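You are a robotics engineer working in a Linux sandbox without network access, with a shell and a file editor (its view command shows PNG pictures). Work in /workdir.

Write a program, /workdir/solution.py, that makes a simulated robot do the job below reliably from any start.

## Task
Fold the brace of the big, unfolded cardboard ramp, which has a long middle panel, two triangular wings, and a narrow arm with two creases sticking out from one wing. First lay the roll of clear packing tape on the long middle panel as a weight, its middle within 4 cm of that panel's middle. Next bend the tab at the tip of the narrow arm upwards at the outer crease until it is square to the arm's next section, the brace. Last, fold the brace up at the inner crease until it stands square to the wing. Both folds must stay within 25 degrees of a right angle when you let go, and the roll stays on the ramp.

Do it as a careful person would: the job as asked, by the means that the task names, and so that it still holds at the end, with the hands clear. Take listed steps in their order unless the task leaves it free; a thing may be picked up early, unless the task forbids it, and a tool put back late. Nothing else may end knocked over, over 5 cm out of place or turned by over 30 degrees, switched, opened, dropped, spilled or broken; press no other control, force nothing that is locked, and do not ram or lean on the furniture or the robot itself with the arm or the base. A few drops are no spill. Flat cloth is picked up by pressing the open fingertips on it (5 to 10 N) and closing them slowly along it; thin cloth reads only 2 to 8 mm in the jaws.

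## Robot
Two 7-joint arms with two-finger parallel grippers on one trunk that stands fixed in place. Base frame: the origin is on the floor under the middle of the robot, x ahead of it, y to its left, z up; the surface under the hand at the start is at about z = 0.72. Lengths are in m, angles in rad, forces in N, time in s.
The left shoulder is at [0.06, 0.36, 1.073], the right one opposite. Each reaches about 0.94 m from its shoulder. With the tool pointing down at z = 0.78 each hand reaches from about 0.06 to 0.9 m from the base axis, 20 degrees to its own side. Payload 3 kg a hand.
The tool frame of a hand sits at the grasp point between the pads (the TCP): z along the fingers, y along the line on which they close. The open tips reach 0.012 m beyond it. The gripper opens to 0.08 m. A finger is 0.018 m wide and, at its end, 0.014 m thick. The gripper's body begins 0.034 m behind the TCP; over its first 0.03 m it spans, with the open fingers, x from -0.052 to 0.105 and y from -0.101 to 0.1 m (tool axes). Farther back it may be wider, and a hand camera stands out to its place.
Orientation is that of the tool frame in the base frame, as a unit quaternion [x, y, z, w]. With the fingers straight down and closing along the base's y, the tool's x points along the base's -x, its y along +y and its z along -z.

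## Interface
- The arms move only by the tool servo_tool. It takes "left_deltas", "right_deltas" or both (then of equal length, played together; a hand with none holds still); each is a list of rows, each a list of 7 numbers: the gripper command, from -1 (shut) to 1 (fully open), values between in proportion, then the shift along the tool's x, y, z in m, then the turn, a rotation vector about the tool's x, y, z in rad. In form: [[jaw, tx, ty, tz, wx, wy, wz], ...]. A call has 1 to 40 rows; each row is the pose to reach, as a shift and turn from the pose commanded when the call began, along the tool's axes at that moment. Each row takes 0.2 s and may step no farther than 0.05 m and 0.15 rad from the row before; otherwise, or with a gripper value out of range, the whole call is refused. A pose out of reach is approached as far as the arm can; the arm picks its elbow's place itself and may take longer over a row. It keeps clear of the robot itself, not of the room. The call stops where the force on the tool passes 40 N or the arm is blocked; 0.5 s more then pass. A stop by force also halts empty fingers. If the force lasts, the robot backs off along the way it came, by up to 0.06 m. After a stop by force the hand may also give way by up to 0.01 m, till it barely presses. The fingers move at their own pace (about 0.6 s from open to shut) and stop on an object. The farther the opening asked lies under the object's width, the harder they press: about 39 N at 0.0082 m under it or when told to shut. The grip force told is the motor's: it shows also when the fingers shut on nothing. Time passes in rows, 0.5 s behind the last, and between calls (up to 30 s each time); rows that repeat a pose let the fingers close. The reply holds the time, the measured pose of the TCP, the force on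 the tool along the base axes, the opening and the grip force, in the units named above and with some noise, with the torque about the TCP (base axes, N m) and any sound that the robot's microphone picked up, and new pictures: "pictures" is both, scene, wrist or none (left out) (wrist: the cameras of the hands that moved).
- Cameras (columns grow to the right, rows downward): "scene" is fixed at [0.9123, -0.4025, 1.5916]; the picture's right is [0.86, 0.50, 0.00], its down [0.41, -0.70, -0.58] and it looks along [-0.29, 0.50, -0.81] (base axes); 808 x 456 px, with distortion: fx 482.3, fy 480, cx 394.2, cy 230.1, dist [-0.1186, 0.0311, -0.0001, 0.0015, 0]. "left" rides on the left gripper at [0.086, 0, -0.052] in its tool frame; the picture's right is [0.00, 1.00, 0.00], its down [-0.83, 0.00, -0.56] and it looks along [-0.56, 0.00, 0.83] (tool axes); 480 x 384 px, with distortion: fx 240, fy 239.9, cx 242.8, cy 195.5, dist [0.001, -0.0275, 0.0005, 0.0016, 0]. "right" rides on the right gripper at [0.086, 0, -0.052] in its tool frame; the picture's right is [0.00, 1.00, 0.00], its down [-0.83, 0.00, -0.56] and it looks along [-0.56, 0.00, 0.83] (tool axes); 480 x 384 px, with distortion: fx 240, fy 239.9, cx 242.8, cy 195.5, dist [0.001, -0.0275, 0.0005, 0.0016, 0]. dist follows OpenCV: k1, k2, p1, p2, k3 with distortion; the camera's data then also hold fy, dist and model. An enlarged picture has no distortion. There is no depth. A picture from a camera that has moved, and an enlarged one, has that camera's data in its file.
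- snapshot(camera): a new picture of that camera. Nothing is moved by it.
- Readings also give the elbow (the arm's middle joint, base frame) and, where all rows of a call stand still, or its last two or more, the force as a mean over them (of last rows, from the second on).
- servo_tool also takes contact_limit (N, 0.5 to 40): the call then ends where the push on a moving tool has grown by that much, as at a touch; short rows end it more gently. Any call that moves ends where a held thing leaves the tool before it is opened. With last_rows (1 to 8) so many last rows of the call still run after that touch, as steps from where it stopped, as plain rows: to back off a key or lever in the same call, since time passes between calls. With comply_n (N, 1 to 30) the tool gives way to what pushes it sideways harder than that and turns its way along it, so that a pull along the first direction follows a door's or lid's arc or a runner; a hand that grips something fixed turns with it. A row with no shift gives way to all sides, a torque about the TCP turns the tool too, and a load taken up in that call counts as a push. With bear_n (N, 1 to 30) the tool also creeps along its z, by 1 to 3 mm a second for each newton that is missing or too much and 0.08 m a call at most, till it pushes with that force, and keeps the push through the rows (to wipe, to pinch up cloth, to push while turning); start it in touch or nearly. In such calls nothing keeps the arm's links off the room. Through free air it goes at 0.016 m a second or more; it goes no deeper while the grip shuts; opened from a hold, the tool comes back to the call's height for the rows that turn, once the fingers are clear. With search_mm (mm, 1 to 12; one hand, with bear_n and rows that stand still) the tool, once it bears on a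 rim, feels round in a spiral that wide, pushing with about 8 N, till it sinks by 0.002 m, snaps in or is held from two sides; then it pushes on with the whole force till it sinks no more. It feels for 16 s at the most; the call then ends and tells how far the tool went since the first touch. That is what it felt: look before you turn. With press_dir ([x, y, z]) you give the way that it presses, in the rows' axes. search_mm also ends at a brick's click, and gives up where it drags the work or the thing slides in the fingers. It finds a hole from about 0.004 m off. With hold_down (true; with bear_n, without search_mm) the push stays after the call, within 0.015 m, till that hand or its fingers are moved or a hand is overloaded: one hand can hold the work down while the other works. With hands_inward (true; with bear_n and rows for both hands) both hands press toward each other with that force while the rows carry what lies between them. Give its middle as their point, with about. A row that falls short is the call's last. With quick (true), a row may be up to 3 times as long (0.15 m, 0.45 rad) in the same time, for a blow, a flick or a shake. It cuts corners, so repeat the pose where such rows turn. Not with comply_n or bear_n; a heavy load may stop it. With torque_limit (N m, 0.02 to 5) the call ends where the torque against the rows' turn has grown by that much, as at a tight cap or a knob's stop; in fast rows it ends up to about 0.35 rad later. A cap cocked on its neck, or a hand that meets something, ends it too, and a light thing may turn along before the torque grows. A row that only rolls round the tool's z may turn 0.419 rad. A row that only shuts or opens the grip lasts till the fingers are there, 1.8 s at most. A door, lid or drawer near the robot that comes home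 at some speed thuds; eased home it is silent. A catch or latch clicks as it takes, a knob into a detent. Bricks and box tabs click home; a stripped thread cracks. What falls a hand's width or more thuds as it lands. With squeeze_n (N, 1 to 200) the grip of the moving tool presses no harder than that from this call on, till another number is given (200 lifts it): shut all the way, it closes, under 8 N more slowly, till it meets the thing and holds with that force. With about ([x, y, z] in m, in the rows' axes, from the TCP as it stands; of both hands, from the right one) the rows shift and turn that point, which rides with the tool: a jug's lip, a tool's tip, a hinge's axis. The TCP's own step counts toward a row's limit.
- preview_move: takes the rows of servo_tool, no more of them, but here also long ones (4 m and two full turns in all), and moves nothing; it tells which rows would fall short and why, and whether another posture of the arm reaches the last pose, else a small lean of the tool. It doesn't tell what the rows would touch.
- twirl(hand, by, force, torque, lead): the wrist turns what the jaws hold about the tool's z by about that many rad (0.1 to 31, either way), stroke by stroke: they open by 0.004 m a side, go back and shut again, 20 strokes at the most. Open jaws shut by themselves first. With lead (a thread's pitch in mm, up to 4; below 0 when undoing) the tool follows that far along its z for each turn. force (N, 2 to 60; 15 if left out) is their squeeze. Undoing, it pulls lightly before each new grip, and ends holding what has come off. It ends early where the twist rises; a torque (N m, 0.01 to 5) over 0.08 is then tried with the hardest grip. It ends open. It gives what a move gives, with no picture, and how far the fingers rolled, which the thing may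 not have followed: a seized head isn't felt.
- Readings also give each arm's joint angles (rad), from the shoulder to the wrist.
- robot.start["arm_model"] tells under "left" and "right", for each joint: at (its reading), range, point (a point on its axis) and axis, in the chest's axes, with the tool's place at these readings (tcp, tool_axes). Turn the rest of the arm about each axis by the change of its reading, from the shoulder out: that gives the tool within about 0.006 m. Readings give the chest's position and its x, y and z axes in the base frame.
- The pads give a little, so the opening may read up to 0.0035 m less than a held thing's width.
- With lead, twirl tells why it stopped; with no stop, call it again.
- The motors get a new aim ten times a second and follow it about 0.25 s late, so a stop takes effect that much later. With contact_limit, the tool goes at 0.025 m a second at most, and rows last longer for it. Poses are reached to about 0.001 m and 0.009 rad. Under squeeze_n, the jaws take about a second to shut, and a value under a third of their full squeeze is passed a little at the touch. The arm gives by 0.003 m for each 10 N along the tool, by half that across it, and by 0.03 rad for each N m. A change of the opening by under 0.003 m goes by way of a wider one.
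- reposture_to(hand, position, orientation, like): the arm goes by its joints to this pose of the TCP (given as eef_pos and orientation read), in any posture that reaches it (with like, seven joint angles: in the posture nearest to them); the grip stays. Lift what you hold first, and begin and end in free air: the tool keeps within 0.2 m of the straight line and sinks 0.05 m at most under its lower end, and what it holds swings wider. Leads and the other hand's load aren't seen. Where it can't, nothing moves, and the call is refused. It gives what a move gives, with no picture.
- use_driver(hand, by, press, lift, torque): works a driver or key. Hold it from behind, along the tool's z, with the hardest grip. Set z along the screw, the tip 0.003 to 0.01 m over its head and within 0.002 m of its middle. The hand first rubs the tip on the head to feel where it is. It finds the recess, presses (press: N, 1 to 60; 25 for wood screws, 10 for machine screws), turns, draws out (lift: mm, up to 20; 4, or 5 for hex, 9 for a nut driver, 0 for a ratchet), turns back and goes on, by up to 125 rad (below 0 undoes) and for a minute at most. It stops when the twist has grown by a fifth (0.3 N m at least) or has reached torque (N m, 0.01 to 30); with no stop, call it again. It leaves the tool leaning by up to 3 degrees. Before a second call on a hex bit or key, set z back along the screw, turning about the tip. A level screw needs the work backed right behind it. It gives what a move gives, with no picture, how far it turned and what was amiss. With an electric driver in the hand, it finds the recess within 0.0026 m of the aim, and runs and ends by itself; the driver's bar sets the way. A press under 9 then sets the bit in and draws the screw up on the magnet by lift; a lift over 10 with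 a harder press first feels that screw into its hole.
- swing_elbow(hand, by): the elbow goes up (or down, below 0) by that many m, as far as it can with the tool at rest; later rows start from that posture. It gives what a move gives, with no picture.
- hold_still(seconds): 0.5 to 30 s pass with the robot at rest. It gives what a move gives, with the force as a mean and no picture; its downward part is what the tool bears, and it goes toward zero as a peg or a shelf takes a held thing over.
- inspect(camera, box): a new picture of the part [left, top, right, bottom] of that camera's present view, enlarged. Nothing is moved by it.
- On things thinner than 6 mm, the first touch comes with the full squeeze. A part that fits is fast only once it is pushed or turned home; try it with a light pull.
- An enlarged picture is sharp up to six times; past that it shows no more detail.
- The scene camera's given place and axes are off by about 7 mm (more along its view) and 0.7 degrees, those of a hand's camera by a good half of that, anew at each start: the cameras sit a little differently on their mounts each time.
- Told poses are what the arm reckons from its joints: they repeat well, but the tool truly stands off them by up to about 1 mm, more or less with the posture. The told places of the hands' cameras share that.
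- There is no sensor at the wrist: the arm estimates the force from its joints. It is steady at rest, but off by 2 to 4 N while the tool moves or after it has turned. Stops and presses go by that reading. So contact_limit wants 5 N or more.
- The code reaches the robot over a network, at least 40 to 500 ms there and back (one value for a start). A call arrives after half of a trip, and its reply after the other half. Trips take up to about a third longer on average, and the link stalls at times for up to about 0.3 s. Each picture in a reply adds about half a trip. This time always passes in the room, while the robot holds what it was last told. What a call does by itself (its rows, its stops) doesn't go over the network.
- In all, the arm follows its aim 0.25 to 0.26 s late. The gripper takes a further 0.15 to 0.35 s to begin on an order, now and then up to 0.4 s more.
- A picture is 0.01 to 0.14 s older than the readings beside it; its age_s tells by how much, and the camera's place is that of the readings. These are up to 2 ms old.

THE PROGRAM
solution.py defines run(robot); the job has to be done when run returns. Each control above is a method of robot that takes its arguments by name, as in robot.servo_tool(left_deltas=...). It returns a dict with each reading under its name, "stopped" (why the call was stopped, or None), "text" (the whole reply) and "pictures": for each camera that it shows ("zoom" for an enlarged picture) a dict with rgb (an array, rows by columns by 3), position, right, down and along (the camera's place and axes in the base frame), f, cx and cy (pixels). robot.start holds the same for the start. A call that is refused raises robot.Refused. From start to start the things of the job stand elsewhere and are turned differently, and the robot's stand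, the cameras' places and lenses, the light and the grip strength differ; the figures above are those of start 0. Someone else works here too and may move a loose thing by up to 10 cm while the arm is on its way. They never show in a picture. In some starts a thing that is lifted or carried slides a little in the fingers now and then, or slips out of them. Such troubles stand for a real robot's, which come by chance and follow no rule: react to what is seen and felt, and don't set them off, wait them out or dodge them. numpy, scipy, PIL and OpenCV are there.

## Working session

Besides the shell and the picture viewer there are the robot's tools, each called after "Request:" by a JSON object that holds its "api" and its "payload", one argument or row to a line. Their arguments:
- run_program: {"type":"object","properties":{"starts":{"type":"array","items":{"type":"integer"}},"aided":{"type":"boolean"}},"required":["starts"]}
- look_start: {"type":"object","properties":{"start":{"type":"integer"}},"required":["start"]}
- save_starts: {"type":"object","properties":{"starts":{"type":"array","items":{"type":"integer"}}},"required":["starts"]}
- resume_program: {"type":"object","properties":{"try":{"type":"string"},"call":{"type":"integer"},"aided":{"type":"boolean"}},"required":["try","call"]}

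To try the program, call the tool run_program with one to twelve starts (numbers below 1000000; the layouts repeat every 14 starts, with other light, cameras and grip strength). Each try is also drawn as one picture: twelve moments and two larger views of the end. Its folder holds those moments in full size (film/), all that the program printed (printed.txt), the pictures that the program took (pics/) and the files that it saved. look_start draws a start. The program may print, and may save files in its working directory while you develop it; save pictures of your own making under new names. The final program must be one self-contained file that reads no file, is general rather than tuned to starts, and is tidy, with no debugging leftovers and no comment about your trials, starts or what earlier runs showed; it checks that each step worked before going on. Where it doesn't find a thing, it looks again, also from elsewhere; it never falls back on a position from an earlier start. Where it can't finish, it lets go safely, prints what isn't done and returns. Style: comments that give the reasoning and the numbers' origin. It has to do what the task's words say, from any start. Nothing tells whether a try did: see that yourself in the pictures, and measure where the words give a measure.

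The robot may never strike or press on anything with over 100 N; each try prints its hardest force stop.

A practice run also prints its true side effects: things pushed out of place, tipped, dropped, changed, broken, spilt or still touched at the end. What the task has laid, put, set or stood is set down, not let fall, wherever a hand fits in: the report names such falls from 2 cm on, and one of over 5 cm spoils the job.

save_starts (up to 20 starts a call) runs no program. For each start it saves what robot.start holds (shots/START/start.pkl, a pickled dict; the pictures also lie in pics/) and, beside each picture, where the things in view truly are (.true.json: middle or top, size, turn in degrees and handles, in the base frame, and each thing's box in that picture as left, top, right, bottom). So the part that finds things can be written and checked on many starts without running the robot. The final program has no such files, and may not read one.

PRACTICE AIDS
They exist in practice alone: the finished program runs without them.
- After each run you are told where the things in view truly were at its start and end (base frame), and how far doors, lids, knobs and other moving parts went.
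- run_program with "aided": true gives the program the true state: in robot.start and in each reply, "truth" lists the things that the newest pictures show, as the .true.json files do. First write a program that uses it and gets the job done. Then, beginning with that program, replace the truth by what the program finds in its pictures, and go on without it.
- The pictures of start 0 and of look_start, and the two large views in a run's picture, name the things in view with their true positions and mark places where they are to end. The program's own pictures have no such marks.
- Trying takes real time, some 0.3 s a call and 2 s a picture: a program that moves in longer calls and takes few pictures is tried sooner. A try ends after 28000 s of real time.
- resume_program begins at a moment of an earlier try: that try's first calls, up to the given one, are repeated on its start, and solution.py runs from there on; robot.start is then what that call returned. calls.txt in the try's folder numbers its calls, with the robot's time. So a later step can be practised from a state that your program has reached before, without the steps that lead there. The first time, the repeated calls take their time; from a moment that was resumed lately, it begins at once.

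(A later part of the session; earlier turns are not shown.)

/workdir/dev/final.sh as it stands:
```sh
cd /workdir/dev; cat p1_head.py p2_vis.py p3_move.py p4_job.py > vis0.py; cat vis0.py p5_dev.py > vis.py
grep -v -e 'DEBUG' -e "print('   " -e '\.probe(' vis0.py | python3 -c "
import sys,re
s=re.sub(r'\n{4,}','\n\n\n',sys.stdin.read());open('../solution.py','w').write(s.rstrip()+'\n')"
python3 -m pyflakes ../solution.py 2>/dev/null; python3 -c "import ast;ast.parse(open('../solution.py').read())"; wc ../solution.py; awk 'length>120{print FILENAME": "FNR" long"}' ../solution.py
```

```bash
cd /workdir; sh dev/final.sh; wc -l solution.py; sed -n 1,400p solution.py
```

```text
  776  5082 38929 ../solution.py
776 solution.py
"""Weigh the cardboard ramp down with the tape roll, then fold its tab and its brace square.

The ramp is a chain of hinged plates: middle panel - wing - brace - tab. It lies loose and slides
under a very light push, so the folds are not pushed. A hand pinches the tip of the tab and carries
it round the crease that is to bend, which turns that crease and leaves the others alone. Every
step is measured with a hand camera before and after, and done again if it is off.

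Lengths are in m; angles are in degrees, except those of the joints.
"""
from contextlib import suppress
from dataclasses import astuple, dataclass, replace
from itertools import product

import cv2
import numpy as np
from scipy.optimize import least_squares
from scipy.spatial.transform import Rotation

UP = np.array([0.0, 0.0, 1.0])
TABLE_Z = 0.72                    # from the robot's description
RAMP_Z = TABLE_Z + 0.018          # on a 12 mm cutting board, two layers of 3 mm card

# The ramp's shape, measured on pictures of it. Its own axes start at the middle of the long panel:
# u runs along that panel towards the wings' points, v across it, away from the narrow arm.
FLAT_PLATES = (                   # (top below RAMP_Z, corners as (u, v))
    (0.000, [(-0.212, -0.051), (0.213, -0.051), (0.213, 0.051), (-0.198, 0.051)]),      # middle panel
    (0.003, [(-0.193, 0.051), (0.211, 0.051), (-0.146, 0.199)]),                        # plain wing
    (0.003, [(-0.206, -0.051), (-0.206, -0.208), (0.214, -0.051)]),                     # wing with the arm
    (0.000, [(-0.209, -0.051), (-0.209, -0.170), (-0.113, -0.170), (-0.113, -0.051)]),  # the arm's root
)
ARM_U, ARM_HALF_WIDTH = -0.161, 0.048
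INNER_CREASE_V = -0.170
BRACE_LENGTH, TAB_LENGTH = 0.097, 0.107

# A standard roll of 48 mm packing tape on a 3 inch core.
ROLL_HEIGHT, ROLL_INNER, ROLL_OUTER = 0.048, 0.038, 0.0525
ROLL_WALL = (ROLL_INNER + ROLL_OUTER) / 2
ROLL_RIM = 0.040                  # where the core's dark edge meets the bright tape


class Unfinished(Exception):
    """The job cannot go on; the message says why."""


def heading(angle):
    """Level unit vector at this angle from the base's x."""
    return np.array([np.cos(np.radians(angle)), np.sin(np.radians(angle)), 0.0])


def bearing(vector):
    return np.degrees(np.arctan2(vector[1], vector[0]))


def wrapped(angle):
    return (angle + 180.0) % 360.0 - 180.0


@dataclass(frozen=True)
class Ramp:
    """Where the ramp lies and how far its two creases are bent (0 is flat)."""
    x: float
    y: float
    yaw: float
    brace: float = 0.0
    tab: float = 0.0

    @property
    def u(self):
        return heading(self.yaw)

    @property
    def v(self):
        return heading(self.yaw + 90)

    def at(self, u, v, z=RAMP_Z):
        return np.array([self.x, self.y, z]) + u * self.u + v * self.v

    def local(self, point):
        offset = point - self.at(0, 0)
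        return offset @ self.u, offset @ self.v

    def outward(self, slope):
        """Direction along a section of the arm that has risen by this angle."""
        return -self.v * np.cos(np.radians(slope)) + UP * np.sin(np.radians(slope))

    def arm_line(self):
        """The middles of the inner crease, of the outer crease and of the tab's tip."""
        inner = self.at(ARM_U, INNER_CREASE_V)
        outer = inner + BRACE_LENGTH * self.outward(self.brace)
        return inner, outer, outer + TAB_LENGTH * self.outward(self.brace + self.tab)

    def flat_plates(self):
        return [np.array([self.at(u, v, RAMP_Z - drop) for u, v in corners])
                for drop, corners in FLAT_PLATES]

    def arm_plates(self):
        inner, outer, tip = self.arm_line()
        side = ARM_HALF_WIDTH * self.u
        return [np.array([a - side, b - side, b + side, a + side])
                for a, b in ((inner, outer), (outer, tip))]

    def plates(self):
        return self.flat_plates() + self.arm_plates()


# ---------------------------------------------------------------------------------------- seeing

class View:
    """One picture, freed of lens distortion, and the maps that the finders read from it."""

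    def __init__(self, reply, camera, mount=np.zeros(6)):
        picture = reply["pictures"][camera]
        self.told_position = np.array(picture["position"])
        self.told_axes = np.array([picture["right"], picture["down"], picture["along"]])
        self.remount(mount)
        self.focal = np.array([picture["f"], picture.get("fy", picture["f"])])
        self.centre = np.array([picture["cx"], picture["cy"]])
        lens = np.array([[self.focal[0], 0, self.centre[0]], [0, self.focal[1], self.centre[1]], [0, 0, 1]])
        distortion = np.array(picture.get("dist", np.zeros(5)), float)
        rgb = cv2.undistort(picture["rgb"].astype(np.float32), lens, distortion)
        self.shape = rgb.shape[:2]
        self.usable = (cv2.undistort(np.ones(self.shape, np.float32), lens, distortion) > 0.99).astype(np.float32)
        if camera != "scene":
            self.hide(finger_hulls(reply, camera))
        # Brightness as a logarithm, so that an edge is as strong in shade as in sun.
        self.light = cv2.GaussianBlur(np.log(rgb.mean(axis=2) + 10), (0, 0), 0.7)
        # Red over blue tells card from the grey table and the white board in any light: card lies
        # 0.14 or more above them. They also give the camera's colour cast, as the picture's low end.
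        rgb = cv2.GaussianBlur(rgb, (0, 0), 0.8)
        warmth = (rgb[..., 0] - rgb[..., 2]) / (rgb[..., 0] + rgb[..., 2] + 10)
        neutral = np.percentile(warmth[self.usable > 0], 20)
        self.card = np.clip((warmth - neutral - 0.04) / 0.14, 0, 1).astype(np.float32)

    def remount(self, mount):
        """Corrects the camera's told place by a shift and a rotation vector in its own axes."""
        self.mount = mount
        self.position = self.told_position + mount[:3] @ self.told_axes
        self.axes = Rotation.from_rotvec(mount[3:]).as_matrix() @ self.told_axes

    def project(self, points):
        ray = (np.asarray(points) - self.position) @ self.axes.T
        return self.centre + self.focal * ray[..., :2] / np.maximum(ray[..., 2:], 0.005)

    def silhouette(self, convex_shapes):
        mask = np.zeros(self.shape, np.uint8)
        for shape in convex_shapes:
            corners = np.round(np.clip(self.project(shape), -4000, 4000) * 8).astype(np.int32)
            cv2.fillConvexPoly(mask, cv2.convexHull(corners), 1, shift=3)
        return mask.astype(np.float32)

    def hide(self, convex_shapes):
        """Leaves out the part of the picture that these shapes cover."""
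        self.usable *= 1 - self.silhouette(convex_shapes)
        return self


def read(image, pixels):
    """The image's values at a two-dimensional array of pixels; 0 outside it."""
    return cv2.remap(image, pixels.astype(np.float32), None, cv2.INTER_LINEAR)


def tool_pose(reply, hand):
    return np.array(reply[hand + "_eef_pos"]), Rotation.from_quat(reply[hand + "_orientation"]).as_matrix()


def finger_hulls(reply, hand):
    """The hand's own fingers, which hide part of its picture: 18 x 14 mm at the tip and flaring out
    towards the gripper's body, with 5 mm all round for the error of the camera's mount."""
    position, axes = tool_pose(reply, hand)
    gap = reply[hand + "_width"] / 2
    sections = ((0.017, 0.019), (-0.015, 0.030), (-0.040, 0.040))      # (z, outer face from the pad)
    return [position + np.array([(x, side * (gap + y), z) for z, outer in sections
                                 for x in (-0.014, 0.014) for y in (-0.005, outer)]) @ axes.T
            for side in (-1, 1)]


def level_grid(low, high, cell, z):
    """Points of a level map, rows along x and columns along y."""
    x, y = np.meshgrid(np.arange(low[0], high[0], cell), np.arange(low[1], high[1], cell), indexing="ij")
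    return np.dstack([x, y, np.full_like(x, z)])


WORKSPACE = (0.25, -0.75), (1.25, 0.75)        # all of the table that the arms can reach, and some more


def edge_search(view, image, pixels, normals, span):
    """Looks up to span px along each normal for the steepest fall of the image. Gives how far off
    it lies, the fall over 3 px there, and whether the place is in view at all."""
    steps = np.arange(-span - 1.5, span + 1.75, 0.5)
    lines = pixels[:, None] + normals[:, None] * steps[:, None]
    values, usable = read(image, lines), read(view.usable, lines) > 0.99
    fall = (values[:, :-6] - values[:, 6:]) * (usable[:, :-6] & usable[:, 6:])
    steps = steps[3:-3]
    best = np.argmax(fall * (1 - 0.3 * np.abs(steps) / span), axis=1)      # of equals, the nearer one
    near = np.maximum(fall, 0) ** 2 * (np.abs(steps - steps[best, None]) <= 1.5)
    offset = (near * steps).sum(axis=1) / (near.sum(axis=1) + 1e-9)
    middle = len(steps) // 2 + 3
    return offset, fall[np.arange(len(best)), best], usable[:, middle - 3] & usable[:, middle + 3]


def find_ramp(views):
    """Slides the ramp's flat outline over a map of card colour, at every turn. Good to a centimetre
    or two. The narrow arm is left out, since its bend is not known yet."""
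    cell, half = 0.008, 38
    grid = level_grid(*WORKSPACE, cell, RAMP_Z)
    pixels = [view.project(grid) for view in views]
    seen = sum(read(view.usable, at) for view, at in zip(views, pixels))
    card = sum(read((2 * view.card - 1) * view.usable, at) for view, at in zip(views, pixels))
    card = np.pad(card / np.maximum(seen, 1), half)
    best_score, best = 0.0, None
    for yaw in range(-180, 180, 3):
        inside = np.zeros((2 * half + 1, 2 * half + 1), np.uint8)
        for plate in Ramp(0, 0, yaw).flat_plates():
            cv2.fillConvexPoly(inside, np.round((plate[:, 1::-1] / cell + half) * 8).astype(np.int32), 1, shift=3)
        around = cv2.dilate(inside, np.ones((9, 9), np.uint8)) - inside
        template = (inside / inside.sum() - around / around.sum()).astype(np.float32) / 2
        _, score, _, (column, row) = cv2.minMaxLoc(cv2.matchTemplate(card, template, cv2.TM_CCORR))
        if score > best_score:
            best_score, best = score, Ramp(*grid[row, column, :2], yaw)
    return best if best_score > 0.55 else None        # 1 is a perfect match


def guess_folds(views, ramp):
    """Tries all pairs of fold angles for the one whose raised plates best cover the card that is
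    seen beyond the flat part's outline."""
    evidence = [(2 * view.card - 1) * view.usable * (1 - view.silhouette(ramp.flat_plates())) for view in views]

    def covered(trial):
        plates = trial.arm_plates()
        return sum(np.vdot(view.silhouette(plates), card) for view, card in zip(views, evidence))

    return max((replace(ramp, brace=brace, tab=tab) for brace in range(0, 126, 5) for tab in range(0, 136, 5)),
               key=covered)


def rim_points(plates, per_edge=16):
    """Points spread along all the plates' edges, plate by plate."""
    share = (np.arange(per_edge)[:, None] + 0.5) / per_edge
    return np.concatenate([a + share * (b - a) for plate in plates for a, b in zip(plate, np.roll(plate, -1, 0))])


def match_outline(view, ramp, span, per_edge=16):
    """Pairs the points of the model's outline with card edges in the picture."""
    plates = ramp.plates()
    pixels = view.project(rim_points(plates, per_edge))
    normals = []
    for plate in plates:
        corners = view.project(plate)
        for a, b in zip(corners, np.roll(corners, -1, 0)):
            normal = np.array([b[1] - a[1], a[0] - b[0]]) / (np.linalg.norm(b - a) + 1e-9)
            normals += [normal if normal @ (a - corners.mean(axis=0)) > 0 else -normal] * per_edge
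    normals = np.array(normals)
    offset, fall, in_view = edge_search(view, view.card, pixels, normals, span)
    # An edge that has more of the ramp behind it shows no change of colour.
    behind = read(view.silhouette(plates), pixels[:, None] + normals[:, None] * np.array([[2.5], [5.0]]))
    on_outline = in_view & (behind.max(axis=1) < 0.5)
    return pixels + offset[:, None] * normals, normals, on_outline, on_outline & (fall > 0.25), offset


def outline_agreement(view, ramp, within=3.0):
    """Shares of the flat part's outline and of the arm's outline that the picture confirms."""
    _, _, on_outline, found, offset = match_outline(view, ramp, within + 2)
    confirmed = found & (np.abs(offset) < within)
    arm = np.arange(len(found)) >= len(rim_points(ramp.flat_plates()))
    return [confirmed[part].sum() / max(on_outline[part].sum(), 16) for part in (~arm, arm)]


def fit_ramp(views, ramp, spans, whole):
    """Draws the model's outline onto the card's edges, searching less widely each round. The fit is
    of the flat part alone, or of the whole: both folds too, and the mount of the one camera that
    took the pictures, whose error shows as a disagreement between pictures from opposite sides."""
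    # A step this long costs as much as a 1 px misfit; the mount's are about its stated errors.
    scale = np.array([0.01, 0.01, 3, 5, 5] + [0.003] * 3 + [0.005] * 3) * (np.arange(11) < (11 if whole else 3))
    used = len(rim_points(ramp.plates() if whole else ramp.flat_plates()))
    state = np.append(astuple(ramp), views[0].mount)

    def adopt(state):
        for view in views:
            view.remount(state[5:])
        return Ramp(*state[:5])

    def misfit(step):
        points = rim_points(adopt(state + step * scale).plates())
        return np.concatenate([((view.project(points) - targets) * normals).sum(axis=1)[:used][found[:used]]
                               for view, (targets, normals, _, found, _) in zip(views, matches)] + [step])

    for span in spans:
        matches = [match_outline(view, ramp, span) for view in views]
        state = state + scale * least_squares(misfit, np.zeros(11), loss="cauchy", f_scale=span / 4, max_nfev=12).x
        ramp = adopt(state)
    return ramp


def measure_ramp(views, guess):
    """The ramp's place and both folds, or None if they do not fit the pictures. The roll or the glare
    of a tape strip can hide much of the flat part's edge in one picture, so that is judged over all."""
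    flat = fit_ramp(views, guess, spans=(24, 14, 8), whole=False)
    ramp = fit_ramp(views, guess_folds(views, flat), spans=(10, 8, 6, 4, 3), whole=True)
    flat_shares, arm_shares = zip(*(outline_agreement(view, ramp) for view in views))
    return ramp if np.mean(flat_shares) > 0.65 and min(arm_shares) > 0.65 else None


CIRCLE = np.array([heading(angle) for angle in range(0, 360, 5)])


def rim_votes(view, grid, cell):
    """For each point of a level map, how well the picture shows the roll's top centred there:
    brightness that rises outward all round the hole (1 at best), plus a little for its outer edge."""
    pixels = view.project(grid)
    usable = cv2.erode((read(view.usable, pixels) > 0.99).astype(np.float32), np.ones((5, 5), np.uint8))
    light = cv2.GaussianBlur(read(view.light, pixels), (0, 0), 0.8)
    dx, dy = (gradient * usable for gradient in np.gradient(light))
    length = np.hypot(dx, dy) + 0.01                  # keeps the grain of a plain surface from counting
    dx, dy = dx / length, dy / length
    reach = int(ROLL_OUTER / cell) + 3
    x, y = np.mgrid[-reach:reach + 1, -reach:reach + 1] * cell
    radius = np.hypot(x, y) + 1e-9
    x, y = x / radius, y / radius

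    def around(ring_radius, terms):
        ring = np.exp(-0.5 * ((radius - ring_radius) / cell) ** 2)
        return sum(cv2.filter2D(image, -1, (weight * ring / ring.sum()).astype(np.float32)) for image, weight in terms)

    hole = around(ROLL_RIM, [(dx, x), (dy, y)])
    outer = around(ROLL_OUTER, [(dx * dx - dy * dy, x * x - y * y), (2 * dx * dy, 2 * x * y)])
    return hole + 0.5 * outer


def find_roll(views, low=WORKSPACE[0], high=WORKSPACE[1], count=3):
    """The likeliest places for the middle of the roll's top, on the table or on the ramp."""
    cell, places = 0.002, []
    for floor in (TABLE_Z, RAMP_Z):
        grid = level_grid(low, high, cell, floor + ROLL_HEIGHT)
        each = [np.maximum(rim_votes(view, grid, cell), 0) ** 2 for view in views]
        # The cameras' mounts are each off by a few mm, so a vote also counts 12 mm around.
        votes = sum(cv2.dilate(one, np.ones((13, 13), np.uint8)) + 0.2 * one for one in each)
        for _ in range(count):
            _, score, _, (column, row) = cv2.minMaxLoc(votes)
            places.append((score, grid[row, column]))
            cv2.circle(votes, (column, row), int(ROLL_OUTER / cell), 0, -1)
    chosen = []
    for score, place in sorted(places, key=lambda place: -place[0]):
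        if score > 0.1 and all(np.linalg.norm(place - other) > ROLL_OUTER for other in chosen):
            chosen.append(place)
    return chosen[:count]


def fit_roll(view, top):
    """Refines the middle of the roll's top from the rim of its hole, whose size gives the distance.
    The rim may be tilted. None if the picture does not show such a rim there."""
    scale = np.array([0.005, 0.005, 0.005, 0.05, 0.05])       # a step this long costs as much as a 1 px misfit
    state = np.append(top, [0, 0])
    per_metre = view.focal[0] / np.linalg.norm(top - view.position)
    # The wound tape is as bright as most of the picture or brighter. A dark dish also has a round
    # edge with light outside it, but it casts a shade there.
    dimmest = np.median(view.light[view.usable > 0]) - 0.25

    def ring(state, radius=ROLL_RIM):
        return view.project(state[:3] + Rotation.from_rotvec([*state[3:], 0]).apply(radius * CIRCLE))

    def misfit(step):
        return np.append(((ring(state + step * scale) - targets) * inward).sum(axis=1)[found], step)

    for reach in (0.006, 0.005, 0.004, 0.003, 0.002):
        pixels = ring(state)
        inward = (np.roll(pixels, -1, 0) - np.roll(pixels, 1, 0))[:, ::-1] * (1, -1)
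        inward /= np.linalg.norm(inward, axis=1, keepdims=True) + 1e-9
        inward *= np.sign(((view.project(state[:3]) - pixels) * inward).sum(axis=1, keepdims=True))
        offset, fall, in_view = edge_search(view, view.light, pixels, inward, max(2, round(reach * per_metre)))
        targets, found = pixels + offset[:, None] * inward, in_view & (fall > 0.05)
        result = least_squares(misfit, np.zeros(5), loss="cauchy", max_nfev=15)
        state = state + result.x * scale
    bright = read(view.light, ring(state, ROLL_WALL)[None])[0] > dimmest
    confirmed = (bright[found] & (np.abs(result.fun[:-5]) < max(1.0, 0.001 * per_metre))).sum()
    stands = TABLE_Z - 0.02 < state[2] - ROLL_HEIGHT < RAMP_Z + 0.03
    return state[:3] if stands and confirmed > 0.7 * max(in_view.sum(), len(CIRCLE) / 2) else None


def measure_roll(view, guess):
    """The middle of the roll's top from a close picture, sought within 12 cm of the guess, since
    someone may have moved it by 10. None if it is not there."""
    for place in find_roll([view], guess[:2] - 0.12 - ROLL_OUTER, guess[:2] + 0.12 + ROLL_OUTER):
        top = fit_roll(view, place)
        if top is not None:
            return top
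    return None


# ---------------------------------------------------------------------------------------- moving

CLEAR_Z = 1.03                    # free air: the tab's tip stands no higher than 0.88
OPEN, AJAR, SHUT = 1.0, 0.2, -1.0     # AJAR is 48 mm: wide enough for 15 mm of error, and fits the roll's hole
SPINS = (-110, 200)               # the range of the wrist's last joint, less 9 degrees at each end
TOUCH = 7.0                       # N; the force reading is off by up to 4 N while the tool moves
GRIP_DEPTH = 0.012                # TCP under the roll's top: the pads lie on its wall, the tips 24 mm down it


def in_steps(poses, step):
    """Poses along straight lines through the given ones, the first left out, at most step m and
    0.12 rad apart (a row may turn 0.15)."""
```

```bash
cd /workdir; sed -n 400,780p solution.py
```

```text
    0.12 rad apart (a row may turn 0.15)."""
    path = []
    for (position, axes), (next_position, next_axes) in zip(poses, poses[1:]):
        shift, turn = next_position - position, Rotation.from_matrix(next_axes @ axes.T).as_rotvec()
        count = int(max(np.linalg.norm(shift) / step, np.linalg.norm(turn) / 0.12)) + 1
        share = np.arange(1, count + 1)[:, None] / count
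        path += zip(position + share * shift, Rotation.from_rotvec(share * turn).as_matrix() @ axes)
    return path


class Hand:
    """One arm with its gripper and camera. A pose is (place of the TCP, matrix of the tool's axes)."""

    def __init__(self, robot, name):
        self.robot, self.name = robot, name
        self.side = 1 if name == "left" else -1
        self.reply = robot.start
        self.jaw = OPEN
        self.mount = np.zeros(6)
        shoulder = robot.start["arm_model"][name]["point"][0]
        self.shoulder = robot.start["chest position"] + shoulder @ np.array(robot.start["chest axes"])

    @property
    def pose(self):
        return tool_pose(self.reply, self.name)

    @property
    def width(self):
        return self.reply[self.name + "_width"]

    @property
    def holds_roll(self):
        """The roll's wall is 15 mm thick, and the pads give by up to 3.5."""
        return self.jaw == SHUT and self.width > 0.01

    def pointing_down(self, position, spin, lean=0.0):
        """Tool axes. Spin 0 has the camera on the shoulder's side and 180 has it on the far side.
        A lean turns the tool about the jaws' line, camera side up."""
        yaw = bearing(position - self.shoulder) - self.side * spin
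        return Rotation.from_euler("ZY", [yaw, 180 + lean], degrees=True).as_matrix()

    def spin_of(self, position, axes):
        spin = self.side * (bearing(position - self.shoulder) - bearing(-axes[:, 0]))
        return np.clip(np.mean(SPINS) + wrapped(spin - np.mean(SPINS)), *SPINS)

    def spare_reach(self, position, axes):
        """By the arm model, the wrist joints meet 0.207 behind the TCP and 0.088 off the tool's axis,
        and can be 0.719 from the shoulder at most."""
        flange = position - 0.207 * axes[:, 2] - self.shoulder
        return 0.719 - np.hypot(flange @ axes[:, 2], np.linalg.norm(np.cross(flange, axes[:, 2])) - 0.088)

    def above(self, place):
        """The point in free air over this place, or the nearest one that is in easy reach."""
        distance = np.clip(np.linalg.norm((place - self.shoulder)[:2]), 0.35, 0.76)
        return np.append((self.shoulder + distance * heading(bearing(place - self.shoulder)))[:2], CLEAR_Z)

    def swing(self, place, spin):
        """Through free air to above this place, fingers down. It goes by the joints, which also brings
        the elbow back up: the hinted posture is the arm model's with the elbow on top, roughly."""
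        position = self.above(place)
        stretch = np.linalg.norm((position - self.shoulder)[:2]) - 0.55
        azimuth = np.radians(bearing(position - self.shoulder))
        self.reply = self.robot.reposture_to(
            hand=self.name, position=position.tolist(),
            orientation=Rotation.from_matrix(self.pointing_down(position, spin)).as_quat().tolist(),
            like=[-self.side * azimuth, 3.5 * stretch, 0, 2.1 - 4 * stretch, 0, 1.1, -np.radians(spin)])
        if self.reply["stopped"]:
            raise Unfinished(f"the {self.name} arm was stopped in free air: {self.reply['stopped']}")

    def park(self):
        """Waits in front of its own shoulder, out of the other arm's way."""
        place = self.shoulder + (0.38, 0.08 * self.side, 0)
        if np.linalg.norm((self.pose[0] - place)[:2]) > 0.02:
            self.swing(place, 0)

    def follow(self, poses, step=0.03, **options):
        """Goes through the poses in straight lines, step m a row. True if it reached the last one."""
        path = in_steps([self.pose, *poses], step)
        for first in range(0, len(path), 40):
            (position, axes), part = self.pose, path[first:first + 40]
            rows = [[self.jaw, *((place - position) @ axes), *Rotation.from_matrix(axes.T @ turned).as_rotvec()]
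                    for place, turned in part]
            self.reply = self.robot.servo_tool(**{self.name + "_deltas": np.array(rows).tolist()}, **options)
            if self.reply["stopped"] or np.linalg.norm(self.pose[0] - part[-1][0]) > 0.008:
                return False
        return True

    def shift(self, offset, **options):
        position, axes = self.pose
        return self.follow([(position + offset, axes)], **options)

    def rise(self):
        """Straight up into free air, where the fingers turn to point down again."""
        for _ in range(3):
            position, axes = self.pose
            if position[2] > CLEAR_Z - 0.02:
                return
            halfway, high = position + (CLEAR_Z - position[2]) / 2 * UP, self.above(position)
            self.follow([(halfway, axes), (high, self.pointing_down(high, self.spin_of(high, axes)))])
        raise Unfinished(f"the {self.name} hand could not rise")

    def grip(self, jaw):
        """Opens or shuts the fingers, and gives the opening that they come to."""
        self.jaw = jaw
        self.reply = self.robot.servo_tool(**{self.name + "_deltas": [[jaw, 0, 0, 0, 0, 0, 0]] * 4})
        return self.width

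    def let_go(self):
        """Opens the fingers and rises. A held roll is first lowered till it stands on something; a touch
        that comes over 5 mm too high for the ramp is tried again, as it may be an error of the reading."""
        for _ in range(2):
            bottom = self.pose[0][2] + GRIP_DEPTH - ROLL_HEIGHT
            if self.holds_roll and bottom > RAMP_Z + 0.005:
                self.shift((TABLE_Z - 0.005 - bottom) * UP, step=0.0025, contact_limit=TOUCH)
        self.grip(AJAR)
        self.rise()

    def look(self):
        return View({**self.reply, **self.robot.snapshot(camera=self.name)}, self.name, self.mount)

    def look_at(self, target, spin):
        """A picture from above. The camera looks across the fingers, so 8 cm short of the target
        puts it in the picture's middle, clear of them."""
        self.swing(target + 0.08 * self.pointing_down(target, spin)[:, 0], spin)
        if self.jaw != OPEN:
            self.grip(OPEN)
        return self.look()


# ---------------------------------------------------------------------------------------- planning

# The carried roll's top. Its bottom is then 28 mm over the ramp, so a roll that slides leaves the
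# fingers before it can touch the ramp and drag it along; yet it falls less than 5 cm to the table.
CARRY_Z = TABLE_Z + 0.046 + ROLL_HEIGHT
# Where to set the roll down, as (u, v): the panel's middle, else a stop on the wing for the other hand.
RESTS = ((0.0, 0.0), (-0.05, -0.085), (-0.08, -0.11))
# (lean, cant) of the tool: upright, or tipped so as to reach farther or to keep away from the tab.
# At the largest, the gripper's body is still 10 mm over the roll and 15 mm over what that stands on.
TILTS = ((0, 0), (10, 0), (18, 0), (-10, 0), (-18, 0), (0, 15), (0, 23), (0, 30))
BODY = np.array([(-0.052, -0.101, -0.3), (0.105, 0.101, -0.034)])     # the gripper's box, from its description


@dataclass(frozen=True)
class Grip:
    """A hold on the roll's wall from above, one finger in the hole: the whole roll is too wide for
    the jaws. The wall lies to one side (1 or -1) of the roll's middle along the jaws' line. A cant
    tips the wrist outward over that wall; the jaws then tip the roll too, and level it on the way."""
    hand: Hand
    spin: float
    wall: int
    lean: float
    cant: float

    def pose(self, top, level=False):
        axes = self.hand.pointing_down(top, self.spin, self.lean)
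        cant = Rotation.from_euler("x", 0 if level else self.wall * self.cant, degrees=True)
        return top + self.wall * ROLL_WALL * axes[:, 1] - GRIP_DEPTH * UP, axes @ cant.as_matrix()

    def route(self, ramp, top, rest):
        """The poses of a carry: gripped, lifted (and drawn away from the raised arm, if the roll stood
        beside it), over the rest, set down."""
        u, v = ramp.local(top)
        lifted = ramp.at(max(u, 0) if v < INNER_CREASE_V else u, v, CARRY_Z)
        return [self.pose(top), self.pose(lifted), self.pose(ramp.at(*rest, CARRY_Z), level=True),
                self.pose(ramp.at(*rest, RAMP_Z + ROLL_HEIGHT), level=True)]


def clearance(pose, points):
    """How far the nearest of the points is outside the gripper's box; below 0 if it is inside."""
    local = (points - pose[0]) @ pose[1]
    return np.maximum(BODY[0] - local, local - BODY[1]).max(axis=1).min()


def choose_carry(hands, ramp, top, failed):
    """The safest grip and rest that bring the roll nearer to the panel's middle, or None. Places on
    the wall near those where a grip has failed (bearings from the roll's middle) are used last."""
    arm = rim_points(ramp.arm_plates(), 8)
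    corners = np.array(list(product(BODY[:, 0], BODY[:, 1], BODY[1:, 2])))
    rests = [rest for rest in RESTS if np.hypot(*rest) < np.hypot(*ramp.local(top)) - 0.015]
    options = []
    for hand, spin, wall, tilt, rest in product(hands, range(*SPINS, 10), (-1, 1), TILTS, rests):
        grip = Grip(hand, spin, wall, *tilt)
        poses = grip.route(ramp, top, rest)
        reach = min(hand.spare_reach(*pose) for pose in poses)
        if reach < 0.005:
            continue
        room = min(clearance(pose, arm) for pose in poses[:1] + in_steps(poses, 0.05))
        if room < -0.03:              # to brush the springy arm is a last resort, for a roll right under it
            continue
        # Things of unknown height stand beyond the roll, so the gripper should overhang the roll
        # as little as it can on the side away from the ramp.
        position, axes = poses[0]
        away = heading(bearing(top - ramp.at(0, 0)))
        overhang = ((position + corners @ axes.T - top) @ away).max() if np.hypot(*ramp.local(top)) > 0.2 else 0
        # The loose end, 6 cm long, covers about 45 degrees of the wall.
        near_failed = sum(max(0, 1 - abs(wrapped(bearing(position - top) - side)) / 45) for side in failed)
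        # In m of room: more than 3 cm of it, or 2 of reach, adds nothing; a tilt makes the hold less firm.
        merit = (min(room, 0.03) + min(reach, 0.02) - 0.2 * (room < 0) - 0.4 * overhang - 0.1 * near_failed
                 - 0.1 * np.hypot(*rest) - 0.0006 * abs(grip.lean) - 0.0012 * grip.cant - 0.00001 * abs(spin))
        options.append((merit, grip, rest))
    return max(options, key=lambda option: option[0])[1:] if options else None


def pinch_pose(ramp, swivel, out=0.0):
    """The jaws across the tab, 17 mm in from its tip (or that much farther out), camera towards the
    robot. The grip is 10 mm off the middle, away from the roll, and swivels in the tab's plane."""
    slope = ramp.brace + ramp.tab
    along, across = ramp.outward(slope), ramp.outward(slope + 90)
    z = -along * np.cos(np.radians(swivel)) + ramp.u * np.sin(np.radians(swivel))
    return ramp.arm_line()[2] + (out - 0.017) * along - 0.01 * ramp.u, np.column_stack([np.cross(across, z), across, z])


# ---------------------------------------------------------------------------------------- the job

ROLL_TOLERANCE = 0.02             # half of what the task allows, to leave room for measuring error
FOLD_TOLERANCE = 12.0             # likewise
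# With both folds square the tab is level, and the gripper that holds it is 20 cm tall there and would
# touch the ramp. So the two folds add up to this at most.
STEEPEST = 174.0


class Job:
    """Measures everything, does the first step that is not done, and measures again."""

    def __init__(self, robot):
        self.robot = robot
        self.left, self.right = Hand(robot, "left"), Hand(robot, "right")
        self.hand = self.left
        self.ramp = self.roll = None
        self.failed_grips = []
        self.to_do = ["the roll on the middle panel", "the tab's fold", "the brace's fold"]

    def use(self, hand):
        """Only one hand works over the ramp at a time."""
        (self.right if hand is self.left else self.left).park()
        self.hand = hand

    def scene(self):
        return View(self.robot.snapshot(camera="scene"), "scene")

    def sweep(self):
        """Pictures of the whole table, for when a thing is not where it was expected."""
        views = []
        for hand in (self.left, self.right):
            self.use(hand)
            views += [hand.look_at(hand.shoulder + 0.65 * heading(-hand.side * angle), 0) for angle in (-5, 30)]
        return views + [self.scene()]

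    def survey_ramp(self):
        """Measures the ramp from two opposite sides, which also corrects this hand's camera. If the
        pictures do not agree, it finds the ramp anew and looks from other sides."""
        for spin in (0, 20, -40, -70):
            if self.ramp is not None:
                views = [self.hand.look_at(self.ramp.arm_line()[0], spin + half) for half in (0, 180)]
                ramp = measure_ramp(views, self.ramp)
                if ramp is not None:
                    self.ramp, self.hand.mount = ramp, views[0].mount
                    return views
            self.ramp = find_ramp(self.sweep())
        raise Unfinished("the ramp could not be measured")

    def survey_roll(self, views):
        """Takes a close look at the likeliest places in these pictures, then in new ones."""
        for spin in (0, 180, 60):
            for place in find_roll(views):
                self.roll = measure_roll(self.hand.look_at(place, spin).hide(self.ramp.arm_plates()), place)
                if self.roll is not None:
                    return
            views = self.sweep()
        raise Unfinished("the roll was not found")

    def move_roll(self):
        """Carries the roll to the panel's middle, or to where the other hand can take it on."""
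        carry = choose_carry((self.left, self.right), self.ramp, self.roll, self.failed_grips)
        if carry is None:
            raise Unfinished("no hand can take the roll where it lies")
        grip, rest = carry
        hand = grip.hand
        self.use(hand)
        hand.swing(grip.pose(self.roll)[0], grip.spin)
        if self.take_roll(grip):
            self.failed_grips.clear()
            _, lifted, over, _ = grip.route(self.ramp, self.roll, rest)
            if hand.follow([lifted], step=0.01) and hand.holds_roll:
                hand.follow([over], step=0.02)
            if not hand.holds_roll:
                print("The roll slipped out of the fingers.")
        hand.let_go()

    def take_roll(self, grip):
        """Shuts the jaws on the roll's wall, after a last look from just above it. True if they hold it."""
        hand, hover = grip.hand, 0.06 * UP
        hand.jaw = AJAR
        top = measure_roll(hand.look(), self.roll) if hand.follow([grip.pose(self.roll + hover)]) else None
        if top is None or np.linalg.norm((top - self.roll)[:2]) > 0.015:
            print("The roll is not where it was; looking again.")
            return False
        self.roll = top
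        hand.follow([grip.pose(top + hover), grip.pose(top)], step=0.005, contact_limit=TOUCH)
        # The wall is 15 mm thick. The tape's loose end may stop a finger, or be pinched along with it.
        if np.linalg.norm(hand.pose[0] - grip.pose(top)[0]) < 0.008 and 0.01 < hand.grip(SHUT) < 0.027:
            return True
        print("The fingers did not get round the roll's wall; trying another place on it.")
        self.failed_grips.append(bearing(grip.pose(top)[0] - top))
        return False

    def ramp_is_still(self):
        """False if the ramp has been moved since it was measured. From close by, 12 px are about 1 cm."""
        view = self.hand.look()
        return min(outline_agreement(view, self.ramp, within=12)) > 0.5

    def take_tab(self, swivel):
        """Comes up to the tab's tip end on, with a look at 12 and at 5 cm, and pinches it. True if the
        jaws hold it: the card is 3 mm thick."""
        hand = self.hand
        far, near, pinch = (pinch_pose(self.ramp, swivel, out) for out in (0.12, 0.05, 0.0))
        hand.swing(far[0], hand.spin_of(*far))
        hand.jaw = AJAR
        return (all(hand.follow([pose]) and self.ramp_is_still() for pose in (far, near))
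                and hand.follow([pinch], step=0.005, contact_limit=TOUCH) and 0.001 < hand.grip(SHUT) < 0.006)

    def fold(self, hand, swivel, brace, tab):
        """Leads the tab's tip along the arc that brings the creases to these angles."""
        ramp = self.ramp
        self.use(hand)
        if self.take_tab(swivel):
            arc = [replace(ramp, brace=b, tab=t) for b, t in np.linspace((ramp.brace, ramp.tab), (brace, tab), 25)]
            hand.follow([pinch_pose(stage, swivel) for stage in arc[1:]])
        else:
            print("The fingers did not get hold of the tab; looking again.")
        # The fingers leave along the tab, till they are well past its tip.
        hand.grip(AJAR)
        hand.shift(0.06 * np.cross(ramp.u, hand.pose[1][:, 1]), step=0.015)
        hand.rise()

    def next_step(self):
        """Does the first step that the last survey shows undone. False if all are done."""
        ramp = self.ramp
        offset = np.hypot(*ramp.local(self.roll))
        done = {"the roll on the middle panel": offset < ROLL_TOLERANCE,
                "the tab's fold": abs(ramp.tab - 90) < FOLD_TOLERANCE,
                "the brace's fold": abs(ramp.brace - 90) < FOLD_TOLERANCE}
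        self.to_do = [step for step, is_done in done.items() if not is_done]
        print(f"Roll {100 * offset:.1f} cm from the panel's middle, "
              f"tab at {ramp.tab:.0f}, brace at {ramp.brace:.0f} degrees.")
        roll_laid, tab_square, brace_square = done.values()
        # The tab points at the right hand until it is upright, and at the left hand after that. The
        # swivels keep each wrist away from its joints' limits all along the arc.
        if not roll_laid:
            self.move_roll()
        elif not tab_square and ramp.brace < 35:
            self.fold(self.right, -5, ramp.brace, 90)
        elif not (tab_square and brace_square):
            self.fold(self.left, -20, STEEPEST / 2, STEEPEST / 2)
        return bool(self.to_do)

    def work(self):
        self.ramp = find_ramp([View(self.robot.start, camera) for camera in ("scene", "left", "right")])
        self.use(self.left)
        self.survey_ramp()
        self.use(self.right)
        for _ in range(16):           # four steps do it when nothing slips or is moved
            self.survey_roll(self.survey_ramp() + [self.scene()])
            if not self.next_step():
                return
        raise Unfinished("too many tries")


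def run(robot):
    job = Job(robot)
    try:
        job.work()
        print("Done.")
    except (Unfinished, robot.Refused) as reason:
        print(f"Not done: {', '.join(job.to_do)}; {reason}.")
        with suppress(Unfinished, robot.Refused):
            job.hand.let_go()
```

Request:
{"api": "run_program", "payload": {
  "starts": [200,201,202,203,204,205,206,207,208,209,210,211]
}}

```text
start 200: the program ran to its end; ended at 220 s after 103 calls; force stops 0; side effects: none; picture: runs/014_start200/film.png
truly, at the start (base frame, m): packing tape roll middle [0.862, -0.153, 0.744], turned -87.0 degrees; cardboard ramp middle [0.755, 0.162, 0.736], turned -83.0 degrees; brace tab middle [0.633, -0.158, 0.8], turned to 24.0 degrees (shut 0.0, open 90.0); ramp brace middle [0.622, -0.072, 0.75], turned to 16.8 degrees (shut 0.0, open 90.0); tape machine cover middle [0.513, -0.455, 0.799], turned to -0.0 degrees (shut 0.0, open 105.0); part-used tape roll middle [0.511, -0.455, 0.764], turned -60.0 degrees; pencil middle [0.58, -0.315, 0.724], turned 7.0 degrees; tape machine middle [0.558, -0.455, 0.76], turned -90.0 degrees; tape machine lever middle [0.568, -0.545, 0.833], turned to -0.0 degrees (shut 0.0, open 65.0); cutting board middle [0.63, 0.101, 0.726], turned -88.0 degrees; cardboard strip middle [0.725, -0.335, 0.722], turned 3.0 degrees; braced ramp side middle [0.686, 0.061, 0.734], turned to 0.0 degrees (shut 0.0, open 90.0); golf ball middle [0.749, -0.392, 0.745], turned -90.0 degrees; steel ruler middle [0.606, 0.308, 0.721], turned -180.0 degrees; plain ramp side middle [0.704, 0.239, 0.733], turned to -0.0 degrees (shut 0.0, open 90.0); golf ball middle [0.762, -0.438, 0.745], turned -90.0 degrees
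truly, at the end (base frame, m): packing tape roll middle [0.755, 0.162, 0.762], turned -56.0 degrees; cardboard ramp middle [0.754, 0.162, 0.736], turned -83.0 degrees; brace tab middle [0.611, 0.02, 0.84], turned to 88.7 degrees (shut 0.0, open 90.0); ramp brace middle [0.617, -0.031, 0.786], turned to 85.6 degrees (shut 0.0, open 90.0); tape machine cover middle [0.513, -0.455, 0.799], turned to -0.0 degrees (shut 0.0, open 105.0); tape machine lever middle [0.568, -0.545, 0.833], turned to -0.0 degrees (shut 0.0, open 65.0); part-used tape roll middle [0.511, -0.455, 0.764], turned -60.0 degrees; loose tape end middle [0.757, 0.234, 0.762], turned to -0.3 degrees (shut -12.0, open 100.0); tape machine middle [0.558, -0.455, 0.76], turned -90.0 degrees; plain ramp side middle [0.703, 0.24, 0.733], turned to 0.0 degrees (shut 0.0, open 90.0); cutting board middle [0.63, 0.101, 0.726], turned -88.0 degrees; braced ramp side middle [0.685, 0.062, 0.734], turned to 0.0 degrees (shut 0.0, open 90.0); glue gun switch middle [0.561, -0.678, 0.83], slid to 0.0 (shut 0.0, open 0.007); steel ruler middle [0.606, 0.308, 0.721], turned -180.0 degrees; pencil middle [0.58, -0.315, 0.724], turned 7.0 degrees; hot glue gun middle [0.578, -0.65, 0.774], turned 60.0 degrees
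truly, parts that move: brace tab turns from 0 (shut) to 90 (open) degrees: 24 at the start, 23.8 to 92 on the way, 88.7 at the end; ramp brace turns from 0 (shut) to 90 (open) degrees: 16.8 at the start, 15.3 to 85.6 on the way, 85.6 at the end; tape machine cover turns from 0 (shut) to 105 (open) degrees: -0 at the start, -0 to -0 on the way, -0 at the end; tape machine lever turns from 0 (shut) to 65 (open) degrees: -0 at the start, -0 to -0 on the way, -0 at the end; braced ramp side turns from 0 (shut) to 90 (open) degrees: 0 at the start, 0 to 0.1 on the way, 0 at the end; plain ramp side turns from 0 (shut) to 90 (open) degrees: -0 at the start, -0 to -0 on the way, 0 at the end; glue gun switch slides from 0 (shut) to 7 (open) mm: 0 at the start, 0 to 0 on the way, 0 at the end; glue gun trigger turns from 0 (shut) to 20 (open) degrees: -0 at the start, -0 to -0 on the way, -0 at the end
Roll 33.4 cm from the panel's middle, tab at 25, brace at 17 degrees.
The roll is not where it was; looking again.
Roll 38.9 cm from the panel's middle, tab at 24, brace at 17 degrees.
Roll 9.7 cm from the panel's middle, tab at 25, brace at 17 degrees.
Roll 0.1 cm from the panel's middle, tab at 23, brace at 17 degrees.
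Roll 0.7 cm from the panel's middle, tab at 91, brace at 17 degrees.
Roll 0.0 cm from the panel's middle, tab at 87, brace at 85 degrees.
Done.

start 201: the program ran to its end; ended at 212 s after 88 calls; force stops 0; side effects: none; picture: runs/014_start201/film.png
truly, at the start (base frame, m): packing tape roll middle [0.709, -0.148, 0.744], turned -16.0 degrees; cardboard ramp middle [0.655, 0.162, 0.736], turned -83.0 degrees; brace tab middle [0.533, -0.158, 0.8], turned to 24.0 degrees (shut 0.0, open 90.0); ramp brace middle [0.522, -0.072, 0.75], turned to 16.8 degrees (shut 0.0, open 90.0); golf ball middle [0.649, -0.392, 0.745], turned -90.0 degrees; cardboard strip middle [0.625, -0.335, 0.722], turned 3.0 degrees; pencil middle [0.48, -0.315, 0.724], turned 7.0 degrees; tape machine cover middle [0.413, -0.455, 0.799], turned to -0.0 degrees (shut 0.0, open 105.0); golf ball middle [0.662, -0.438, 0.745], turned -90.0 degrees; tub lid middle [0.655, -0.415, 0.729], turned -90.0 degrees; tape machine middle [0.458, -0.455, 0.76], turned -90.0 degrees; cutting board middle [0.53, 0.102, 0.726], turned -87.0 degrees; tape machine lever middle [0.468, -0.545, 0.833], turned to -0.0 degrees (shut 0.0, open 65.0); part-used tape roll middle [0.411, -0.455, 0.764], turned -60.0 degrees; braced ramp side middle [0.586, 0.062, 0.734], turned to 0.0 degrees (shut 0.0, open 90.0); plain ramp side middle [0.604, 0.239, 0.733], turned to -0.0 degrees (shut 0.0, open 90.0)
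truly, at the end (base frame, m): packing tape roll middle [0.654, 0.165, 0.762], turned -2.0 degrees; cardboard ramp middle [0.654, 0.161, 0.736], turned -83.0 degrees; brace tab middle [0.51, 0.017, 0.84], turned to 89.9 degrees (shut 0.0, open 90.0); ramp brace middle [0.516, -0.033, 0.786], turned to 84.1 degrees (shut 0.0, open 90.0); tape machine lever middle [0.468, -0.545, 0.833], turned to -0.0 degrees (shut 0.0, open 65.0); tape machine cover middle [0.413, -0.455, 0.799], turned to -0.0 degrees (shut 0.0, open 105.0); part-used tape roll middle [0.411, -0.455, 0.764], turned -60.0 degrees; loose tape end middle [0.597, 0.208, 0.762], turned to 0.7 degrees (shut -12.0, open 100.0); tape machine middle [0.458, -0.455, 0.76], turned -90.0 degrees; plain ramp side middle [0.604, 0.239, 0.733], turned to 0.0 degrees (shut 0.0, open 90.0); glue gun switch middle [0.462, -0.678, 0.83], slid to 0.0 (shut 0.0, open 0.007); cutting board middle [0.529, 0.102, 0.726], turned -87.0 degrees; braced ramp side middle [0.585, 0.061, 0.734], turned to -0.0 degrees (shut 0.0, open 90.0); pencil middle [0.48, -0.315, 0.724], turned 7.0 degrees; hot glue gun middle [0.478, -0.65, 0.774], turned 60.0 degrees; steel ruler middle [0.506, 0.308, 0.721], turned -179.0 degrees
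truly, parts that move: brace tab turns from 0 (shut) to 90 (open) degrees: 24 at the start, 23.9 to 90.6 on the way, 89.9 at the end; ramp brace turns from 0 (shut) to 90 (open) degrees: 16.8 at the start, 16.7 to 84.1 on the way, 84.1 at the end; tape machine cover turns from 0 (shut) to 105 (open) degrees: -0 at the start, -0 to -0 on the way, -0 at the end; tape machine lever turns from 0 (shut) to 65 (open) degrees: -0 at the start, -0 to -0 on the way, -0 at the end; braced ramp side turns from 0 (shut) to 90 (open) degrees: 0 at the start, 0 to 0 on the way, -0 at the end; plain ramp side turns from 0 (shut) to 90 (open) degrees: -0 at the start, -0 to -0 on the way, 0 at the end; glue gun switch slides from 0 (shut) to 7 (open) mm: 0 at the start, 0 to 0 on the way, 0 at the end; glue gun trigger turns from 0 (shut) to 20 (open) degrees: -0 at the start, -0 to -0 on the way, -0 at the end
Roll 31.6 cm from the panel's middle, tab at 24, brace at 17 degrees.
The roll slipped out of the fingers.
Roll 31.4 cm from the panel's middle, tab at 23, brace at 18 degrees.
Roll 0.4 cm from the panel's middle, tab at 23, brace at 18 degrees.
Roll 0.6 cm from the panel's middle, tab at 89, brace at 19 degrees.
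Roll 0.5 cm from the panel's middle, tab at 88, brace at 84 degrees.
Done.

start 202: the program ran to its end; ended at 287 s after 132 calls; force stops 0; side effects: none; picture: runs/014_start202/film.png
truly, at the start (base frame, m): packing tape roll middle [0.846, -0.117, 0.744], turned -47.0 degrees; cardboard ramp middle [0.705, 0.212, 0.736], turned -83.0 degrees; brace tab middle [0.583, -0.108, 0.8], turned to 24.0 degrees (shut 0.0, open 90.0); ramp brace middle [0.572, -0.022, 0.75], turned to 16.8 degrees (shut 0.0, open 90.0); cutting board middle [0.58, 0.152, 0.726], turned -87.0 degrees; plain ramp side middle [0.654, 0.289, 0.733], turned to -0.0 degrees (shut 0.0, open 90.0); braced ramp side middle [0.636, 0.112, 0.734], turned to 0.0 degrees (shut 0.0, open 90.0); steel ruler middle [0.556, 0.358, 0.721], turned -179.0 degrees; tape machine lever middle [0.518, -0.495, 0.833], turned to -0.0 degrees (shut 0.0, open 65.0); tape machine cover middle [0.463, -0.405, 0.799], turned to -0.0 degrees (shut 0.0, open 105.0); golf ball middle [0.699, -0.342, 0.745], turned -90.0 degrees; tape machine middle [0.508, -0.405, 0.76], turned -90.0 degrees; pencil middle [0.53, -0.265, 0.724], turned 7.0 degrees; cardboard strip middle [0.675, -0.285, 0.722], turned 3.0 degrees; golf ball middle [0.712, -0.388, 0.745], turned -90.0 degrees; tub lid middle [0.705, -0.365, 0.729], turned -90.0 degrees
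truly, at the end (base frame, m): packing tape roll middle [0.709, 0.21, 0.762], turned -29.0 degrees; cardboard ramp middle [0.707, 0.21, 0.736], turned -83.0 degrees; brace tab middle [0.562, 0.07, 0.841], turned to 88.1 degrees (shut 0.0, open 90.0); ramp brace middle [0.568, 0.018, 0.786], turned to 85.8 degrees (shut 0.0, open 90.0); tape machine lever middle [0.518, -0.495, 0.833], turned to -0.0 degrees (shut 0.0, open 65.0); tape machine cover middle [0.463, -0.405, 0.799], turned to -0.0 degrees (shut 0.0, open 105.0); loose tape end middle [0.677, 0.275, 0.762], turned to 2.0 degrees (shut -12.0, open 100.0); glue gun switch middle [0.512, -0.628, 0.83], slid to 0.0 (shut 0.0, open 0.007); tape machine middle [0.508, -0.405, 0.76], turned -90.0 degrees; plain ramp side middle [0.657, 0.288, 0.733], turned to 0.0 degrees (shut 0.0, open 90.0); hot glue gun middle [0.528, -0.6, 0.774], turned 60.0 degrees; glue stick in the gun middle [0.483, -0.677, 0.825], slid to 0.0 (shut 0.0, open 0.055); cutting board middle [0.58, 0.151, 0.726], turned -88.0 degrees; braced ramp side middle [0.637, 0.11, 0.734], turned to 0.0 degrees (shut 0.0, open 90.0); glue gun trigger middle [0.522, -0.61, 0.763], turned to -0.0 degrees (shut 0.0, open 20.0); steel ruler middle [0.556, 0.358, 0.721], turned -179.0 degrees
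truly, parts that move: brace tab turns from 0 (shut) to 90 (open) degrees: 24 at the start, 22.8 to 90.8 on the way, 88.1 at the end; ramp brace turns from 0 (shut) to 90 (open) degrees: 16.8 at the start, 16.5 to 85.9 on the way, 85.8 at the end; plain ramp side turns from 0 (shut) to 90 (open) degrees: -0 at the start, -0 to -0 on the way, 0 at the end; braced ramp side turns from 0 (shut) to 90 (open) degrees: 0 at the start, 0 to 0 on the way, 0 at the end; tape machine lever turns from 0 (shut) to 65 (open) degrees: -0 at the start, -0 to -0 on the way, -0 at the end; tape machine cover turns from 0 (shut) to 105 (open) degrees: -0 at the start, -0 to -0 on the way, -0 at the end; glue gun trigger turns from 0 (shut) to 20 (open) degrees: -0 at the start, -0 to -0 on the way, -0 at the end; glue stick in the gun slides from 0 (shut) to 55 (open) mm: 0 at the start, 0 to 0 on the way, 0 at the end
Roll 36.0 cm from the panel's middle, tab at 24, brace at 17 degrees.
The roll slipped out of the fingers.
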